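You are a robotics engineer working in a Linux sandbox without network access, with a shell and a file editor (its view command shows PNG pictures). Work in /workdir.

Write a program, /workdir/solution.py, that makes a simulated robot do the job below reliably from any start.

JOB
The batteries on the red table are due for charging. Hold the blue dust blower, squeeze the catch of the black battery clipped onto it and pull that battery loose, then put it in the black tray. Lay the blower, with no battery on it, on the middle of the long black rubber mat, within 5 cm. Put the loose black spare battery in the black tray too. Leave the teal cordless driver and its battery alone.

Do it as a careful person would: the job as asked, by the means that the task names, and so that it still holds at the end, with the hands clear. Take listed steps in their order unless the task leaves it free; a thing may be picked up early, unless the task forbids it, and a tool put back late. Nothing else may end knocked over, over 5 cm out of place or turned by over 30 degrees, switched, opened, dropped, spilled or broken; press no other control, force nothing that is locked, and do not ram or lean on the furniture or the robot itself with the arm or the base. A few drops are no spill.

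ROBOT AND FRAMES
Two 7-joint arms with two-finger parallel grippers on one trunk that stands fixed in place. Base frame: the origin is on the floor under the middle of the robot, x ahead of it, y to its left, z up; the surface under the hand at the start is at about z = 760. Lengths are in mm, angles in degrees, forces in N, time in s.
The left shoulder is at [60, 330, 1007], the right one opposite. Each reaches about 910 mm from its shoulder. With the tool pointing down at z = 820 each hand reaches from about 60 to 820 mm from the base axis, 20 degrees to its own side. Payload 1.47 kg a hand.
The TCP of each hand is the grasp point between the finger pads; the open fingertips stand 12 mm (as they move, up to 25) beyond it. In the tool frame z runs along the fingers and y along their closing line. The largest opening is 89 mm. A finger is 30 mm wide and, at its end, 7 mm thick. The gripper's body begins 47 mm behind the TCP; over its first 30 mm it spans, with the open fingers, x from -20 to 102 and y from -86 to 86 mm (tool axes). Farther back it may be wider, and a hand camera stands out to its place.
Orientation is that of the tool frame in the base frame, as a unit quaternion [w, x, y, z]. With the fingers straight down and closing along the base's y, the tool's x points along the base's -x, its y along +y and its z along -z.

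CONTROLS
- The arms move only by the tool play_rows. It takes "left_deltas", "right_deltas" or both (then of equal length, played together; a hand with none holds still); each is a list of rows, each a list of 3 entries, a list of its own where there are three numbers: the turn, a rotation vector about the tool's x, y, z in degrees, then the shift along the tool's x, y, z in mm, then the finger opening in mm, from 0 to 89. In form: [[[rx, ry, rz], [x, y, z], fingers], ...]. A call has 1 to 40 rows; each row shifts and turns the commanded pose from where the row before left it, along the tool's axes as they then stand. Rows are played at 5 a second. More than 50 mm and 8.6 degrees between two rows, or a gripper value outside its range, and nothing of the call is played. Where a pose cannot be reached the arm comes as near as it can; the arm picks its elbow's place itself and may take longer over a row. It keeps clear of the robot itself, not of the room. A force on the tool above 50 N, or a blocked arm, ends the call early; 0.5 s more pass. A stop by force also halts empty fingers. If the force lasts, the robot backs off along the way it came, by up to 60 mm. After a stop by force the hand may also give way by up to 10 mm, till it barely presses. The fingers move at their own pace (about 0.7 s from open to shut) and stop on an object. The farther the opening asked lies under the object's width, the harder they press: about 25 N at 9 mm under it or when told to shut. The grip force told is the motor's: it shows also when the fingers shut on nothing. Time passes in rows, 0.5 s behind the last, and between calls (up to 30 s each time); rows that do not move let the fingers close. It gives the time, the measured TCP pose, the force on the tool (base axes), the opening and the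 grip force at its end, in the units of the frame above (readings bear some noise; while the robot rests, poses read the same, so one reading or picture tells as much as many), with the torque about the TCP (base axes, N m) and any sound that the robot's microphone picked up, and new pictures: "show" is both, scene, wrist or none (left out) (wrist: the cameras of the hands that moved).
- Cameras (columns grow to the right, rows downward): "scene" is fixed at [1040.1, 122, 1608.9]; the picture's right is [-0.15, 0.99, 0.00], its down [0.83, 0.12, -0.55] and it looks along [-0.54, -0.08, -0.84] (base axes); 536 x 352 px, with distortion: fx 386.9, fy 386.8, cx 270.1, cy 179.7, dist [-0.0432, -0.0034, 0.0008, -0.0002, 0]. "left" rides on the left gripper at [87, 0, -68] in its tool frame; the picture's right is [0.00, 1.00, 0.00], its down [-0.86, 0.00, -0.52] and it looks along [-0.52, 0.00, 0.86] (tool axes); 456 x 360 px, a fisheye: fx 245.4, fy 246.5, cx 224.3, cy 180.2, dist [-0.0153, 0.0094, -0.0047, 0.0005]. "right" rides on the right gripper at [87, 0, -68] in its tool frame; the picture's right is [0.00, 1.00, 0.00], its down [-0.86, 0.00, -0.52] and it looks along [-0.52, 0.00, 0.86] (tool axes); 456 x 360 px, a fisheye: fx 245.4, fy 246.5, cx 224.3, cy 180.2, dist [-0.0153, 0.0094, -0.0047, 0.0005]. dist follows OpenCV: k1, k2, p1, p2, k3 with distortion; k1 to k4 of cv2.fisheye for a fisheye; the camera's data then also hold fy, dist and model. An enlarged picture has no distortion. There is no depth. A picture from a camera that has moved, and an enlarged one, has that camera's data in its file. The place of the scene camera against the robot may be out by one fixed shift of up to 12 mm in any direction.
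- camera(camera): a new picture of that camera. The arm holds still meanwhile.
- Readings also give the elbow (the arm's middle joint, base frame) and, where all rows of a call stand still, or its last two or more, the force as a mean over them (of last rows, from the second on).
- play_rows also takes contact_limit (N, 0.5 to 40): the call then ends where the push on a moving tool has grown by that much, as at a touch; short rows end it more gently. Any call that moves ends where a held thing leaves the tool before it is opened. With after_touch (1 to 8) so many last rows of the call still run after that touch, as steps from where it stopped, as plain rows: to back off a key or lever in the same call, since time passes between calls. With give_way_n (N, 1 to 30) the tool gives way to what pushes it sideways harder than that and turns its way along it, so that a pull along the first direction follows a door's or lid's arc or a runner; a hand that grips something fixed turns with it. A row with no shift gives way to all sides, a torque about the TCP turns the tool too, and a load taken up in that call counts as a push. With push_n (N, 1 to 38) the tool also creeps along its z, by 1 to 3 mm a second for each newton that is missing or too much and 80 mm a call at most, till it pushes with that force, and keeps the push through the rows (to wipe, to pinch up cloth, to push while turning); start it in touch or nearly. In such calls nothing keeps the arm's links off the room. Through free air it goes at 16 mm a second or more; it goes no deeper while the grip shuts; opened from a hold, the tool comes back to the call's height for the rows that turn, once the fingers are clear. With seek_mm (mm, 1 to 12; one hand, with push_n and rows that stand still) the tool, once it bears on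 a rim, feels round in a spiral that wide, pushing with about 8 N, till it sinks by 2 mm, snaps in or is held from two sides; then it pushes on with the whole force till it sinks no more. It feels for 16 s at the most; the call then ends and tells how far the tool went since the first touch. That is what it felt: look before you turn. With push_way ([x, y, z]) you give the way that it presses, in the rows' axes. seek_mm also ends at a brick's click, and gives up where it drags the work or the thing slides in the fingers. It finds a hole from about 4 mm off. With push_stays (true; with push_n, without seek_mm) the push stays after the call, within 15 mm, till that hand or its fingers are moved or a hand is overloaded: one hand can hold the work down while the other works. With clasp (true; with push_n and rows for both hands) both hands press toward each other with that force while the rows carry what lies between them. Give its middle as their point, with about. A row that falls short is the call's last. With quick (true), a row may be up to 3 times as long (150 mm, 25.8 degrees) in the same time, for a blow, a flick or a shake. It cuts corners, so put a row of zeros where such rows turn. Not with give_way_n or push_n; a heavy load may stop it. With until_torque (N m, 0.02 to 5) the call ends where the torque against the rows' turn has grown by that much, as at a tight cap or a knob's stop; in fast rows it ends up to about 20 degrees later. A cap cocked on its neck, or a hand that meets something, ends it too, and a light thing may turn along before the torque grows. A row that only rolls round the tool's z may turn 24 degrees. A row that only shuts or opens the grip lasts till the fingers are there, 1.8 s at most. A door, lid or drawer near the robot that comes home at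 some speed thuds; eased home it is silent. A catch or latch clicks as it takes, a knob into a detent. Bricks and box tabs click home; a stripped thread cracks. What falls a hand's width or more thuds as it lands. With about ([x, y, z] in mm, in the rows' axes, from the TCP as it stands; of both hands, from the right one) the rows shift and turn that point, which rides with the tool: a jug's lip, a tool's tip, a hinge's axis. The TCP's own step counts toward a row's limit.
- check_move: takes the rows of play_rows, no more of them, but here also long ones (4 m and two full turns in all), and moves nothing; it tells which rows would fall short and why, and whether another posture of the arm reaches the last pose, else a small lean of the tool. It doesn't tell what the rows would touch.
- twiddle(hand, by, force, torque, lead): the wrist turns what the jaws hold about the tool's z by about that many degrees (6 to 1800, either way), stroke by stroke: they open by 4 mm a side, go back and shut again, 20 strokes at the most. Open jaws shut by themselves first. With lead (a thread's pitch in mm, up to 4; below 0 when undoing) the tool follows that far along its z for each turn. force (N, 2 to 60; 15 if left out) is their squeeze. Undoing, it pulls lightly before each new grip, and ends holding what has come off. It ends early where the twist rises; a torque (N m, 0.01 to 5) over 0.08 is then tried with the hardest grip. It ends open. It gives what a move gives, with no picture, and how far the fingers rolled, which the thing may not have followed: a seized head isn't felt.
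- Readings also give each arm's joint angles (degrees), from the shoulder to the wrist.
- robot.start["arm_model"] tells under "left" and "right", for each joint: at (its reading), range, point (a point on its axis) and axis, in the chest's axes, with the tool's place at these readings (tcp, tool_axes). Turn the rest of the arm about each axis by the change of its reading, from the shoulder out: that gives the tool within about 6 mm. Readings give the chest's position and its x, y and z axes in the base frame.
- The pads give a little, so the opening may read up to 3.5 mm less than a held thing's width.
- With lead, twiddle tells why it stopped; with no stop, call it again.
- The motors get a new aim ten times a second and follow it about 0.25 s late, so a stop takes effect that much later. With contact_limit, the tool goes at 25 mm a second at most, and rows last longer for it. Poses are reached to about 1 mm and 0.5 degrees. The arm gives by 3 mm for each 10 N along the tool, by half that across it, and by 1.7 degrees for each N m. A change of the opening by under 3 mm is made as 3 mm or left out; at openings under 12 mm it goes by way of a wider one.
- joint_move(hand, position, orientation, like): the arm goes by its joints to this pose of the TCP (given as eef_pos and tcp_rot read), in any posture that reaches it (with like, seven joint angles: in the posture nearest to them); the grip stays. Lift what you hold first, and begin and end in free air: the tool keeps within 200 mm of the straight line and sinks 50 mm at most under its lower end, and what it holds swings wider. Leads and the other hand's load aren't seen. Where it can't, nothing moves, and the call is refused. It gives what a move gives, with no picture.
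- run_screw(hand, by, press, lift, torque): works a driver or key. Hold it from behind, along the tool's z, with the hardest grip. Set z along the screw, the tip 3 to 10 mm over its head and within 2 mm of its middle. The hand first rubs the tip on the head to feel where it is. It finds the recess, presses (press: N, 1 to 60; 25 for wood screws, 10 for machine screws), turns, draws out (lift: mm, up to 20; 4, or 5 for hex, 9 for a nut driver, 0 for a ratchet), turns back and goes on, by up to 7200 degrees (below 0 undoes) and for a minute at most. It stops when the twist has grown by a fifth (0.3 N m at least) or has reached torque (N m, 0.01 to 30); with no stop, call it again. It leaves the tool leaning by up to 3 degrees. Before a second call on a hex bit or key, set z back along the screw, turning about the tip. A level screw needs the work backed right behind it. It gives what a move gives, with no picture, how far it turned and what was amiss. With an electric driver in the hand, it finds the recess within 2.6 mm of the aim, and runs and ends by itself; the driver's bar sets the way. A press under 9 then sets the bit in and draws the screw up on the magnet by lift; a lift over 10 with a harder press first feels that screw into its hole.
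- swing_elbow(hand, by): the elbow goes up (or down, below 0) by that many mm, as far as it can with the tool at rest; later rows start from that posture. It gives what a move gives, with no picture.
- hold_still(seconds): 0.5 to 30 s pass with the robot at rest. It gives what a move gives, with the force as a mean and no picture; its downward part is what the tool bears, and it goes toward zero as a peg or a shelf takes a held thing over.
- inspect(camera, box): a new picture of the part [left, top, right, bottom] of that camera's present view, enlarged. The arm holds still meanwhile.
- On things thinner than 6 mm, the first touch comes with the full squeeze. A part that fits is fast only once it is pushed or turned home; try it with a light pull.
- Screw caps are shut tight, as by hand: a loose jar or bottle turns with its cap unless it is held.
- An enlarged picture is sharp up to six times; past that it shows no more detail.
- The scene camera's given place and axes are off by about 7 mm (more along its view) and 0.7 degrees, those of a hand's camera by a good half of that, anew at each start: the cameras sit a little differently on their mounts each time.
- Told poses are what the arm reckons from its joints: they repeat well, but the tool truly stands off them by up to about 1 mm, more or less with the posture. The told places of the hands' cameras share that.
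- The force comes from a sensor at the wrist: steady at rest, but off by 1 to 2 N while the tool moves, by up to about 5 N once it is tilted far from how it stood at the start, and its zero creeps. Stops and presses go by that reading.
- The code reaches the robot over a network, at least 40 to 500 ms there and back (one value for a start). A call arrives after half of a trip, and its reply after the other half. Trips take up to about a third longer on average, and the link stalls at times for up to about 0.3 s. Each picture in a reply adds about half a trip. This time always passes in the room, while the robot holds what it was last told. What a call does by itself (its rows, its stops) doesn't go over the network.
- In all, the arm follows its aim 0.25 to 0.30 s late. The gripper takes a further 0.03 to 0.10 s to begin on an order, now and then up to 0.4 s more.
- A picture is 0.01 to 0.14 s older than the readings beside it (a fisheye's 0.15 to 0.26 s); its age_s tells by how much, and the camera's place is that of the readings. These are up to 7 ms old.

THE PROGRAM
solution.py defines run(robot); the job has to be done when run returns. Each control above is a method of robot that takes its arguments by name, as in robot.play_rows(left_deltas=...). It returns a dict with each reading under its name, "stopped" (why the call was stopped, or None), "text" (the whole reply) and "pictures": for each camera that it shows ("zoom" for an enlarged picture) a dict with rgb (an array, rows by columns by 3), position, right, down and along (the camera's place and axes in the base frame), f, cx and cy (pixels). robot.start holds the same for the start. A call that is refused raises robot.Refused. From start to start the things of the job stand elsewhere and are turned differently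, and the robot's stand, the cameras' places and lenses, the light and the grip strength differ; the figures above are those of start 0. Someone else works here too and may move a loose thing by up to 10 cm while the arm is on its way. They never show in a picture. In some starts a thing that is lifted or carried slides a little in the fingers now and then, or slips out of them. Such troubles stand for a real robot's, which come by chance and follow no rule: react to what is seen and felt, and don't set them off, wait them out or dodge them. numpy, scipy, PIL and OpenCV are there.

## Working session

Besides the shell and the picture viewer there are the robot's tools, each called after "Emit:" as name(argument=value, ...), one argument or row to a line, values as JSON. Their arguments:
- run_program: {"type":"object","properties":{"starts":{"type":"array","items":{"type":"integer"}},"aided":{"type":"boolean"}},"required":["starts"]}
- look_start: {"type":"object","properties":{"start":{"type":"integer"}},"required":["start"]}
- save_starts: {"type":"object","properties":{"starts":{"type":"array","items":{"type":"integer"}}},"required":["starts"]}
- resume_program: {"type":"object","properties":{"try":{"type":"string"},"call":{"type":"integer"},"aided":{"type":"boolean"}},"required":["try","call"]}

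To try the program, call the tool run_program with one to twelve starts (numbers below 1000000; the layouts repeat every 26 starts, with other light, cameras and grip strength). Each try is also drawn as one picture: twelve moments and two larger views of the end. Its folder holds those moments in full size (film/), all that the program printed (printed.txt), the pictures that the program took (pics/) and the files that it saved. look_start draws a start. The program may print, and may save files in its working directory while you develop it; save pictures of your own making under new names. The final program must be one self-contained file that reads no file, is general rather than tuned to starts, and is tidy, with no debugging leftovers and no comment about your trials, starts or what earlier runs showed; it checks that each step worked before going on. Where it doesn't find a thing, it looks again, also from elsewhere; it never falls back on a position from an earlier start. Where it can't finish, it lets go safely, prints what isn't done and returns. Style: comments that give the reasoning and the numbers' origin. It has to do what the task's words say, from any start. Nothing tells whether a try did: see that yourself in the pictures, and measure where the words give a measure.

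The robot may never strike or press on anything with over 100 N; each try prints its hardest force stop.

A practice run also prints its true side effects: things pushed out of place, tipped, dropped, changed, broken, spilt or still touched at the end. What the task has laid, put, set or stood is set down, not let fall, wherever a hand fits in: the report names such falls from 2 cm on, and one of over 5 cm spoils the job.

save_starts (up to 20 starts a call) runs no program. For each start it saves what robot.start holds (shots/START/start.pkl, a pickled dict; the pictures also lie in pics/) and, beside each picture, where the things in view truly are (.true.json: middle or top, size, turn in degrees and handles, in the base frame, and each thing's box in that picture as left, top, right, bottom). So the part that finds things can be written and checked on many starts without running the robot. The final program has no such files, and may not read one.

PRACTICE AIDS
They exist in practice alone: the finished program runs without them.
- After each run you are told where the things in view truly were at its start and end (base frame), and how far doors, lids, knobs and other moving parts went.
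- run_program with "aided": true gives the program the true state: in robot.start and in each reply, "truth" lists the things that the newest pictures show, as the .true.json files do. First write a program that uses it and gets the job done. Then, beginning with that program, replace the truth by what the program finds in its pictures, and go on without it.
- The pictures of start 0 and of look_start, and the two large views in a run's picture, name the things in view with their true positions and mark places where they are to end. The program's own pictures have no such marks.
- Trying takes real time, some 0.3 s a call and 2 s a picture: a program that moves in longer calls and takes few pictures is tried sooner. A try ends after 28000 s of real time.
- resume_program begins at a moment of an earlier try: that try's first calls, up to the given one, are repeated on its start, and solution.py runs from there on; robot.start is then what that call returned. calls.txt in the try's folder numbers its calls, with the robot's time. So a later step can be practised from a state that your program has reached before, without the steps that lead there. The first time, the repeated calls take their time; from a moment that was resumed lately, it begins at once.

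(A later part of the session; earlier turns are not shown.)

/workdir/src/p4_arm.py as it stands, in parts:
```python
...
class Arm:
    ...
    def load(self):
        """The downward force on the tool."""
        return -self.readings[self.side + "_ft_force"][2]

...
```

```bash
cd /workdir; f(){ awk '/DROP/{p=1} p' runs/020_start$1/log.txt | grep -v "mount_error\|find_clutter\|jump(\|find_batteries(909\|find_blower" | sed -E 's/ q\[.*//; s/\(761.5, \[\[[^=]*\]\]\)//; s/find_rectangle\(.*\) =/rect/; s/^ +//' | cut -c1-$2; }; echo START8; f 8 190 | head -48; cat runs/020_start8/printed.txt
```

```text
START8
DROP at 12/15 turn 57
TRUTH blower battery pack [427.0, -186.0, 789.0] h-33.0 tilt90
grip(right, 89.0) = None | t102.0 <455.3 -161.6 858.4 h-2.8 z[0.25, 0.97, -0.04]> F[-2.4, -0.3, -1.9] gap88.9
move(right, <455.3 -161.6 878.4 h-2.8 z[0.25, 0.97, -0.04]>) = True | t102.8 <455.0 -161.6 878.8 h-2.6 z[0.25, 0.97, -0.05]> F[-2.1, -0.2, -2.0] gap88.9
grip(right, 0) = None | t104.4 <455.0 -161.7 878.7 h-2.6 z[0.25, 0.97, -0.05]> F[-2.2, -0.2, -1.9] gap0.0
carry_battery = False
grip(right, 20.0) = None | t105.6 <455.0 -161.7 878.7 h-2.6 z[0.25, 0.97, -0.05]> F[-2.2, -0.2, -1.9] gap20.1
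move(right, <455.0 -161.7 938.7 h-2.6 z[0.25, 0.97, -0.05]>, step=10, touch=8) = True | t108.6 <454.2 -161.5 938.6 h-2.6 z[0.25, 0.97, -0.05]> F[-2.4, -0.4, -2.0] gap20.1
move(right, <454.2 -161.5 1090.0 h-2.6 z[0.25, 0.97, -0.05]>) = True | t110.2 <454.5 -161.5 1090.4 h-2.2 z[0.25, 0.97, -0.05]> F[-2.1, -0.2, -2.0] gap20.1
LOOK 7
rect None
find_batteries = []
battery_near(<427.2 -215.4 780.0 h-14.9 z>, 761.5, [<476.8 -32.9 778.5 h30.7 z>]) = None
stow = False cpu1.4
> release_blower()
grip(left, 80.0) = None | t114.4 <475.6 66.8 884.2 h-82.2 z[0.99, 0.14, -0.01]> F[-0.3, -0.7, -0.1] gap79.4
move(left, <421.1 59.3 884.5 h-82.2 z[0.99, 0.14, -0.01]>, step=10, touch=8) = True | t117.2 <421.5 60.2 883.1 h-82.2 z[0.99, 0.14, -0.01]> F[-0.1, -0.1, 0.1] gap79.4
release_blower = None
> survey(2)
grip(right, 89.0) = None | t118.8 <454.7 -161.5 1089.9 h-2.8 z[0.25, 0.97, -0.04]> F[-2.4, -0.3, -2.2] gap88.9
move(left, <421.8 59.9 1090.0 h-82.2 z[0.99, 0.14, -0.01]>) = True | t124.0 <421.2 60.1 1089.2 h-82.2 z[0.99, 0.14, -0.01]> F[-0.2, -0.2, -0.2] gap79.4
grip(left, 89.0) = None | t125.2 <421.2 60.1 1089.2 h-82.2 z[0.99, 0.14, -0.01]> F[-0.3, -0.3, -0.4] gap88.9
LOOK 8
rect <587.1 113.4 761.5 h4.1 z>
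find_batteries = [<418.3 -158.2 787.5 h-8.0 z[0.14, 0.99, 0.0]>] cpu4.0
LOOK 9
rect <470.8 -213.8 777.5 h-0.1 z>
find_batteries = [<475.6 -31.4 778.5 h29.7 z>, <427.7 -187.9 778.5 h28.4 z>] cpu3.9
LOOK 10
find_batteries = [<477.7 -32.7 778.5 h30.0 z>] cpu3.8
survey = None cpu14.9
> gather(1, last=<476.8 -32.9 778.5 h30.7 z>)
in_tray(<477.7 -32.7 778.5 h30.0 z>) = False
in_tray(<427.7 -187.9 778.5 h28.4 z>) = True
in_tray(<418.3 -158.2 787.5 h-8.0 z[0.14, 0.99, 0.0]>) = True
gather = None
> lay_blower()
> carry_blower(<604.9 94.4 763.0 h-13.7 z>)
> hold_blower()
grip(left, 70.0) = None | t155.7 <430.4 58.6 1090.6 h-81.9 z[0.99, 0.14, 0.0]> F[-0.1, -0.2, -0.3] gap69.5
move(left, <430.0 58.1 885.0 h-81.7 z[0.99, 0.14, 0.0]>, touch=4) = True | t164.5 <429.9 57.7 884.3 h-81.9 z[0.99, 0.14, 0.0]> F[-0.1, -0.3, -0.1] gap69.5
LOOK 11
> pinch(<479.3 67.3 885.0 h-81.7 z[0.99, 0.14, 0.0]>)
move(left, <464.4 65.2 885.0 h-81.7 z[0.99, 0.14, 0.0]>, step=10, touch=3) = True | t167.0 <464.5 65.2 885.7 h-81.2 z[0.99, 0.15, 0.0]> F[-0.1, -0.2, -0.3] gap69.5
STOP stopped in row 11 (left hand): the force on the tool changed by as much as was asked; the commanded pose now lies on the
move(left, <494.1 69.5 885.0 h-81.7 z[0.99, 0.14, 0.0]>, step=2, touch=3) = False | t169.8 <480.7 67.9 885.2 h-81.8 z[0.99, 0.14, 0.0]> F[-1.2, -0.4, 0.4] gap69.5
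move(left, <477.7 67.5 885.0 h-81.8 z[0.99, 0.14, 0.0]>) = True | t170.6 <478.4 67.1 885.2 h-81.8 z[0.99, 0.14, 0.0]> F[-0.2, -0.2, -0.4] gap69.5
grip(left, 0) = None | t172.0 <476.6 67.3 885.0 h-81.8 z[0.99, 0.14, 0.0]> F[-2.8, 0.6, 0.7] gap47.9
```

```bash
cd /workdir; f(){ awk '/DROP/{p=1} p' runs/020_start$1/log.txt | grep -v "mount_error\|find_clutter\|jump(\|find_batteries(909\|find_blower" | sed -E 's/ q\[.*//; s/\(761.5, \[\[[^=]*\]\]\)//; s/find_rectangle\(.*\) =/rect/; s/^ +//' | cut -c1-$2; }; echo START0; f 0 170 | head -62
```

```text
START0
DROP at 4/15 turn 20
TRUTH blower battery pack [513.0, 11.0, 777.0] h121.0 tilt180
grip(right, 89.0) = None | t93.2 <526.8 41.6 977.1 h61.9 z[0.05, 0.79, -0.61]> F[-0.4, -0.6, -0.2] gap88.7
move(right, <526.8 41.6 997.1 h61.9 z[0.05, 0.79, -0.61]>) = True | t94.0 <526.1 41.5 997.3 h61.7 z[0.05, 0.79, -0.61]> F[-0.1, -0.1, -0.1] gap88.7
grip(right, 0) = None | t95.7 <526.5 41.8 997.2 h61.7 z[0.05, 0.79, -0.61]> F[0.0, -0.2, -0.3] gap0.0
carry_battery = False
grip(right, 20.0) = None | t97.2 <526.6 41.8 997.1 h61.6 z[0.05, 0.79, -0.61]> F[-0.1, -0.2, -0.2] gap19.9
move(right, <526.6 41.8 1057.1 h61.6 z[0.05, 0.79, -0.61]>, step=10, touch=8) = True | t100.2 <526.6 41.7 1057.1 h61.7 z[0.05, 0.79, -0.61]> F[-0.3, -0.2, -0.4] gap19.9
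move(right, <526.6 41.7 1090.0 h61.7 z[0.05, 0.79, -0.61]>) = True | t101.2 <525.8 41.7 1090.0 h61.7 z[0.05, 0.79, -0.61]> F[-0.4, -0.2, -0.1] gap19.9
LOOK 7
rect None
find_batteries = []
battery_near(<424.9 -170.5 780.0 h-14.0 z>, 761.5, [<621.6 -21.2 778.5 h83.1 z>]) = None
stow = False cpu1.4
> release_blower()
grip(left, 80.0) = None | t104.3 <483.4 121.2 884.5 h-82.2 z[0.99, 0.14, 0.01]> F[0.3, -0.5, -0.1] gap79.6
move(left, <428.9 113.7 883.9 h-82.2 z[0.99, 0.14, 0.01]>, step=10, touch=8) = True | t108.0 <429.3 113.7 883.9 h-82.2 z[0.99, 0.14, 0.0]> F[0.2, -0.6, -0.2] gap79.6
release_blower = None
> survey(2)
grip(right, 89.0) = None | t109.8 <525.8 41.7 1090.2 h61.7 z[0.05, 0.79, -0.61]> F[-0.5, -0.2, -0.2] gap88.3
move(left, <429.2 113.4 1090.0 h-82.2 z[0.99, 0.14, 0.0]>) = True | t113.7 <428.0 113.8 1090.0 h-82.1 z[0.99, 0.14, 0.0]> F[-0.2, -0.7, 0.1] gap79.6
grip(left, 89.0) = None | t115.0 <428.0 113.6 1090.2 h-82.2 z[0.99, 0.14, 0.0]> F[0.0, -0.7, -0.1] gap88.7
LOOK 8
rect <588.3 169.8 761.5 h4.4 z>
find_batteries = [<625.7 -13.1 778.5 h80.5 z>] cpu2.7
LOOK 9
rect <469.7 -169.9 777.5 h0.4 z>
find_batteries = [<620.6 -20.9 778.5 h83.6 z>, <509.9 12.6 790.1 h-60.9 z[0.29, 0.26, 0.92]>] cpu5.4
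LOOK 10
find_batteries = [<621.5 -21.4 778.5 h83.0 z>, <512.9 10.8 794.0 h-60.8 z[0.77, 0.4, 0.5]>] cpu3.7
survey = None cpu16.3
> gather(1, last=<621.6 -21.2 778.5 h83.1 z>)
in_tray(<621.5 -21.4 778.5 h83.0 z>) = False
in_tray(<512.9 10.8 794.0 h-60.8 z[0.77, 0.4, 0.5]>) = False
> pick(<512.9 10.8 794.0 h-60.8 z[0.77, 0.4, 0.5]>)
choose_grip(<512.9 10.8 794.0 h-60.8 z[0.77, 0.4, 0.5]>) = [right, Grip(<508.5 8.5 802.7 h117.7 z[0.44, 0.23, -0.87]> w34), [30.8, 23.1, 0.0, 126.2, -63.1, 1.7, -24.3]]
> close_in(right, Grip(<508.5 8.5 802.7 h117.7 z[0.44, 0.23, -0.87]> w34), <512.9 10.8 794.0 h-60.8 z[0.77, 0.4, 0.5]>)
grip(right, 54.0) = None | t145.3 <460.2 -16.6 1090.4 h117.7 z[0.44, 0.23, -0.87]> F[-0.3, -0.2, 0.1] gap53.6
move(right, <459.9 -17.0 898.0 h117.7 z[0.44, 0.23, -0.87]>, touch=4) = True | t153.7 <459.1 -16.8 897.5 h117.6 z[0.44, 0.24, -0.87]> F[-0.4, -0.1, 0.4] gap53.6
LOOK 11
find_batteries = [<618.2 -19.1 778.5 h82.9 z>]
battery_near(<512.9 10.8 794.0 h-60.8 z[0.77, 0.4, 0.5]>, 761.5, [<621.5 -21.4 778.5 h83.0 z>]) = None
close_in = [None, False]
pick = None cpu1.3
> survey(2)
move(right, <459.1 -16.8 1090.0 h117.6 z[0.44, 0.24, -0.87]>) = True | t156.4 <458.7 -16.3 1090.7 h117.7 z[0.44, 0.24, -0.87]> F[-0.8, 0.1, -0.2] gap53.6
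grip(right, 89.0) = None | t157.9 <458.8 -16.1 1090.0 h117.7 z[0.44, 0.24, -0.86]> F[-0.9, -0.2, -0.1] gap88.3
LOOK 12
rect <588.2 170.3 761.5 h4.4 z>
find_batteries = [<625.3 -12.6 778.5 h80.7 z>] cpu2.7
LOOK 13
rect <469.7 -170.3 777.5 h0.4 z>
find_batteries = [<620.5 -21.5 778.5 h85.0 z>, <510.0 12.4 790.1 h-62.4 z[0.31, 0.25, 0.92]>] cpu3.8
LOOK 14
find_batteries = [<621.5 -21.1 778.5 h83.6 z>, <513.4 10.7 789.9 h-60.2 z[0.36, 0.11, 0.92]>] cpu3.8
survey = None cpu14.8
in_tray(<621.5 -21.1 778.5 h83.6 z>) = False
in_tray(<513.4 10.7 789.9 h-60.2 z[0.36, 0.11, 0.92]>) = False
> pick(<513.4 10.7 789.9 h-60.2 z[0.36, 0.11, 0.92]>)
choose_grip(<513.4 10.7 789.9 h-60.2 z[0.36, 0.11, 0.92]>) = [right, Grip(<516.0 9.4 799.5 h-63.8 z[-0.27, 0.13, -0.95]> w52), [20.4, 37.8, 13.7, 93.0, 7.4, 59.3, 90.2]]
> close_in(right, Grip(<516.0 9.4 799.5 h-63.8 z[-0.27, 0.13, -0.95]> w52), <513.4 10.7 789.9 h-60.2 z[0.36, 0.11, 0.92]>)
grip(right, 72.0) = None | t189.6 <527.9 -16.8 1089.7 h-63.9 z[-0.27, 0.13, -0.95]> F[-0.2, 0.1, -0.3] gap71.6
```

```bash
cd /workdir; f(){ awk '/DROP/{p=1} p' runs/020_start$1/log.txt | grep -v "mount_error\|find_clutter\|jump(\|find_batteries(909\|find_blower" | sed -E 's/ q\[.*//; s/\(761.5, \[\[[^=]*\]\]\)//; s/find_rectangle\(.*\) =/rect/; s/^ +//' | cut -c1-$2; }; echo START7; f 7 150 | grep -n "TRUTH\|DROP\|choose_grip\|find_batt\|close_in =" | head -40; python - <<'E'
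import pickle,cv2,numpy as np
ims=[]
for s,ids in((0,(9,10,11)),(8,(8,9,10)),(7,(8,9,10))):
    D=pickle.load(open('runs/020_start%d/data.pkl'%s,'rb')); ims.append(np.hstack([D[i]['pic']['rgb'][:,:,::-1] for i in ids]))
cv2.imwrite('dev/m.png',np.vstack(ims))
E
```

```text
START7
1:DROP at 5/15 turn 52
2:TRUTH blower battery pack [501.0, 49.0, 779.0] h-23.0 tilt3
12:find_batteries = []
25:find_batteries = [<502.0 51.9 778.5 h-31.2 z>, <725.8 17.9 778.5 h141.9 z>] cpu2.8
28:find_batteries = [<723.4 10.3 778.5 h144.1 z>, <500.2 43.6 778.5 h-23.4 z>] cpu2.3
30:find_batteries = [<500.3 44.1 778.5 h-22.3 z>, <723.6 11.1 778.5 h144.0 z>] cpu2.3
36:choose_grip(<500.3 44.1 778.5 h-22.3 z>) = [right, Grip(<495.7 46.0 795.3 h-22.3 z[0.46, -0.19, -0.87]> w52), [41.0, 30.0, 7.9, 110.3, -52.6, 41.7, 11
47:TRUTH blower battery pack [501.0, 49.0, 779.0] h-22.0 tilt2
49:close_in = [<500.9 49.0 778.5 h-22.9 z>, True]
54:TRUTH blower battery pack [502.0, 49.0, 808.0] h-22.0 tilt2
56:TRUTH blower battery pack [477.0, -176.0, 808.0] h-22.0 tilt2
57:TRUTH ticket tray [527.0, -303.0, 777.0] h10.0 tilt0
61:TRUTH blower battery pack [478.0, -176.0, 778.0] h-22.0 tilt2
62:TRUTH ticket tray [528.0, -305.0, 777.0] h10.0 tilt0
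64:TRUTH blower battery pack [478.0, -176.0, 777.0] h-23.0 tilt0
77:find_batteries = [<478.4 -165.5 778.5 h-20.4 z>, <725.8 17.8 778.5 h141.1 z>] cpu1.2
80:find_batteries = [<723.4 10.8 778.5 h146.0 z>, <476.6 -177.6 778.5 h-20.3 z>] cpu1.2
82:find_batteries = [<477.5 -176.9 778.5 h-24.6 z>, <723.5 11.9 778.5 h143.0 z>] cpu2.5
87:choose_grip(<477.5 -176.9 778.5 h-24.6 z>) = [right, Grip(<477.5 -176.9 790.8 h-24.6 z[0.0, 0.0, -1.0]> w52), [26.2, 12.8, -6.0, 133.9, 2.4, 33.3, 43.
99:close_in = [<479.6 -176.2 778.5 h-23.5 z>, False]
100:choose_grip(<479.6 -176.2 778.5 h-23.5 z>) = [right, Grip(<475.9 -172.3 801.0 h-23.5 z[0.37, -0.39, -0.85]> w52), [25.9, 11.7, 5.1, 136.5, -57.2, 39.5
114:close_in = [<478.4 -175.9 778.5 h-23.3 z>, True]
119:TRUTH blower battery pack [477.0, -176.0, 823.0] h-24.0 tilt0
121:TRUTH blower battery pack [478.0, -222.0, 823.0] h-29.0 tilt0
123:TRUTH blower battery pack [488.0, -228.0, 843.0] h-25.0 tilt28
125:DROP at 2/6 turn 28
126:TRUTH blower battery pack [470.0, -259.0, 780.0] h17.0 tilt0
136:find_batteries = [<469.4 -260.0 778.5 h17.7 z>]
144:find_batteries = [<472.6 -250.3 778.5 h21.9 z>, <727.1 18.5 778.5 h141.1 z>] cpu1.3
147:find_batteries = [<469.1 -263.1 778.5 h19.1 z>, <723.4 10.6 778.5 h144.4 z>] cpu2.8
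149:find_batteries = [<723.5 11.9 778.5 h143.6 z>, <469.0 -262.3 778.5 h17.4 z>] cpu2.5
168:TRUTH dust blower [560.0, 164.0, 851.0] h-12.0 tilt0
170:TRUTH dust blower [591.0, 175.0, 850.0] h-12.0 tilt0
172:TRUTH dust blower [622.0, 184.0, 852.0] h-12.0 tilt0
174:TRUTH dust blower [622.0, 183.0, 836.0] h-12.0 tilt0
186:find_batteries = [<469.4 -249.0 778.5 h16.1 z>] cpu1.3
189:find_batteries = [<468.8 -263.2 778.5 h17.0 z>, <723.2 10.8 778.5 h147.1 z>] cpu2.7
191:find_batteries = [<724.5 11.1 778.5 h143.4 z>, <469.3 -262.9 778.5 h15.8 z>] cpu2.6
198:choose_grip(<724.5 11.1 778.5 h143.4 z>) = [right, Grip(<723.2 9.4 797.4 h-36.6 z[0.12, 0.17, -0.98]> w52), [28.5, 61.4, -5.6, 53.9, 12.7, 54.6, 56.4]
210:close_in = [<727.4 12.3 778.5 h145.2 z>, True]
```

View /workdir/dev/m.png

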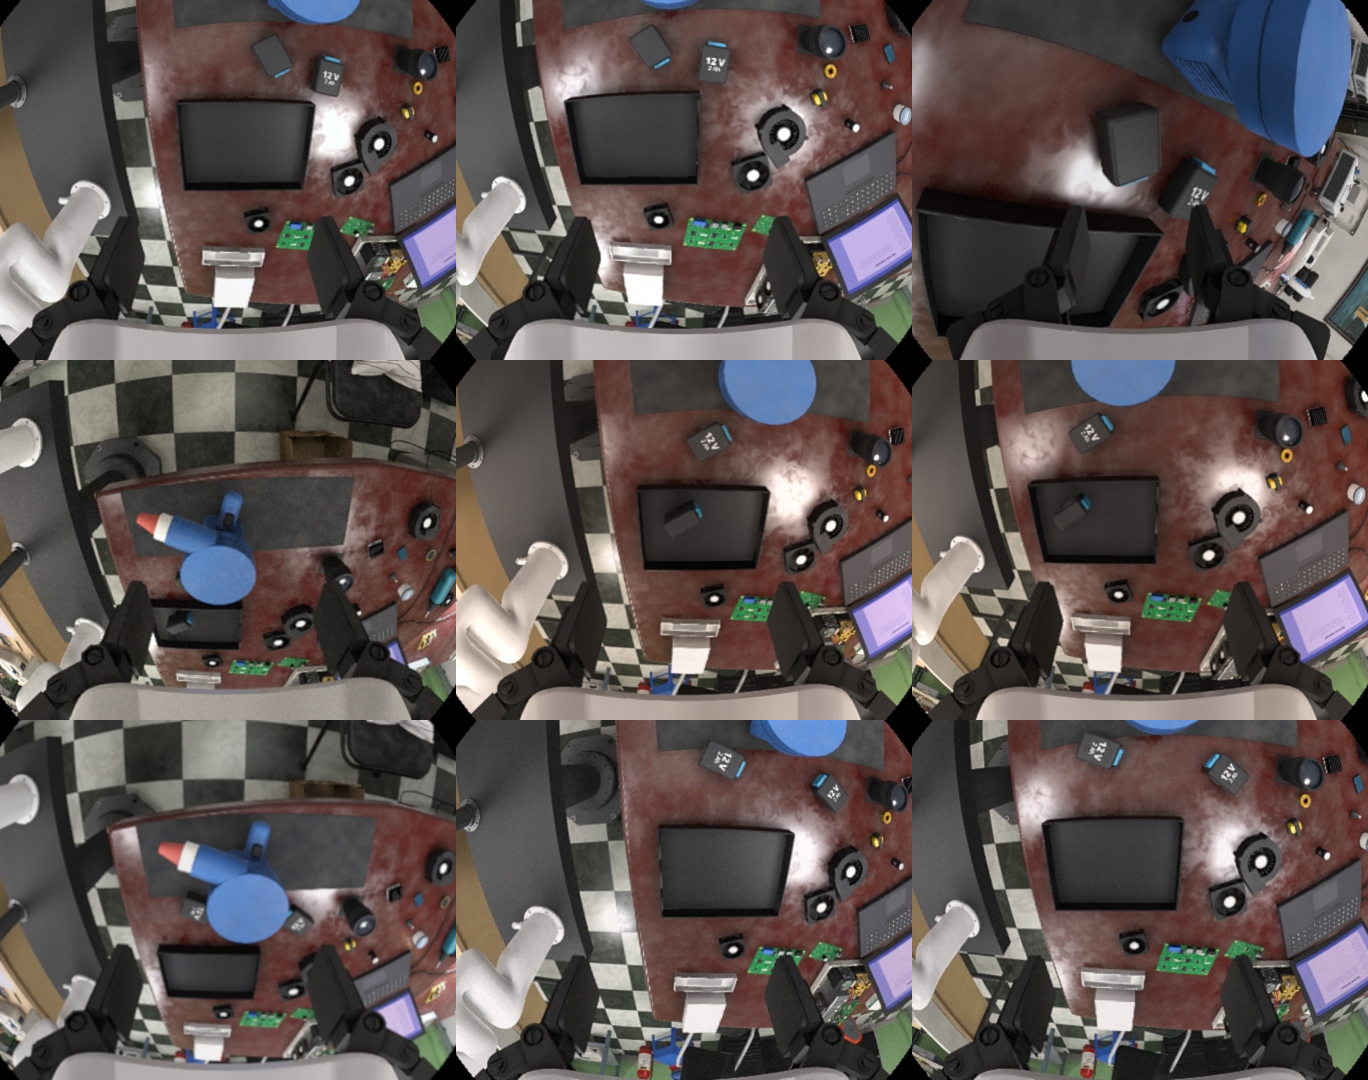

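```bash
cd /workdir; f(){ awk '/DROP/{p=1} p' runs/020_start$1/log.txt | grep -v "mount_error\|find_clutter\|jump(\|find_batteries(909\|find_blower" | sed -E 's/ q\[.*//; s/\(761.5, \[\[[^=]*\]\]\)//; s/find_rectangle\(.*\) =/rect/; s/^ +//; s/move\(right, .*>(, step=[0-9.]+)?(, touch=[0-9]+)?\) =/move\1\2/' | cut -c1-$2; }; f 7 170 | sed -n 44,68p; echo; for r in runs/019* runs/020*; do echo $r $(awk '/> carry_battery/{p=1} /carry_battery =/{p=0} p' $r/log.txt | grep "TRUTH.*battery" | sed -E 's/.*TRUTH (.)[a-z ]*\[[-0-9.]+, [-0-9.]+, ([0-9]+).0\] h[-0-9.]+ tilt([0-9]+)/\1\2\/\3/' | tr '\n' ' '); done
```

```text
battery_near(<500.4 48.4 778.5 h-23.0 z>, 761.5, [<723.6 11.1 778.5 h144.0 z>]) = <500.9 49.0 778.5 h-22.9 z>
move, touch=4 True | t155.6 <490.7 53.4 805.7 h-22.8 z[0.46, -0.19, -0.87]> F[0.2, 0.2, 0.3] gap71.5
move, step=2, touch=3 True | t157.6 <496.0 50.5 795.3 h-23.0 z[0.46, -0.19, -0.87]> F[0.3, 0.1, 0.5] gap71.5
TRUTH blower battery pack [501.0, 49.0, 779.0] h-22.0 tilt2
grip(right, 0) = None | t158.9 <495.7 50.7 795.5 h-22.9 z[0.47, -0.19, -0.86]> F[0.1, 0.2, 0.5] gap52.4
close_in = [<500.9 49.0 778.5 h-22.9 z>, True]
pick = [right, <500.9 49.0 778.5 h-22.9 z>]
> stow(right, <500.9 49.0 778.5 h-22.9 z>)
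choose_slot(right, <500.9 49.0 778.5 h-22.9 z>) = <473.8 -175.3 780.0 h-22.9 z>
> carry_battery(right, <500.9 49.0 778.5 h-22.9 z>, <473.8 -175.3 780.0 h-22.9 z>)
TRUTH blower battery pack [502.0, 49.0, 808.0] h-22.0 tilt2
move, step=5, touch=8 True | t161.9 <495.6 51.0 840.4 h-22.9 z[0.47, -0.19, -0.86]> F[0.4, -0.1, -1.5] gap52.0
TRUTH blower battery pack [477.0, -176.0, 808.0] h-22.0 tilt2
TRUTH ticket tray [527.0, -303.0, 777.0] h10.0 tilt0
move, touch=5 True | t172.3 <470.1 -173.5 840.0 h-22.9 z[0.47, -0.19, -0.86]> F[-0.1, 1.2, -1.3] gap52.0
carry_battery = True
STOP stopped in row 18 (right hand): the force on the tool changed by as much as was asked; the commanded pose now lies on th
TRUTH blower battery pack [478.0, -176.0, 778.0] h-22.0 tilt2
TRUTH ticket tray [528.0, -305.0, 777.0] h10.0 tilt0
move, step=2, touch=3 False | t176.4 <470.9 -173.6 809.9 h-23.0 z[0.47, -0.2, -0.86]> F[0.2, -0.2, -0.1] gap52.0
TRUTH blower battery pack [478.0, -176.0, 777.0] h-23.0 tilt0
grip(right, 72.0) = None | t177.6 <470.0 -174.1 810.1 h-23.2 z[0.47, -0.19, -0.86]> F[0.4, 0.0, 0.4] gap71.5
move, step=10, touch=8 True | t180.6 <469.6 -173.4 869.1 h-23.1 z[0.47, -0.19, -0.86]> F[0.3, -0.2, 0.1] gap71.5
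move True | t182.4 <469.3 -173.4 1090.9 h-23.1 z[0.47, -0.19, -0.86]> F[0.6, -0.1, 0.3] gap71.5
LOOK 13

runs/019_start12 b824/0 s823/0 s822/0
runs/019_start13 b824/1 s822/0 s823/0
runs/019_start15 b822/4 s822/0 s822/0
runs/019_start19 b825/1 s880/3 s820/3
runs/019_start20 b826/0 s822/0 s823/0
runs/019_start22 b820/4 s822/0 s817/4
runs/019_start25 b825/0 s822/0 s822/0
runs/019_start3 b825/0 s823/0 s822/0
runs/019_start4 b824/0 s822/0 s822/1
runs/019_start5 b824/0 s835/0 s823/0
runs/020_start0 b945/0 b961/20 b777/180
runs/020_start1 b824/0 b844/38 b777/0 b823/0 b821/0 s822/0 s823/0 s837/12 s780/0
runs/020_start2 b824/0 b844/36 b780/0 s823/0 s822/0
runs/020_start6 b823/0 b844/42 b780/0 s822/0 s822/0
runs/020_start7 b945/1 b969/52 b779/3 b808/2 b808/2 b823/0 b823/0 b843/28 b780/0 s823/0 s822/0
runs/020_start8 b825/0 b843/57 b789/90
```

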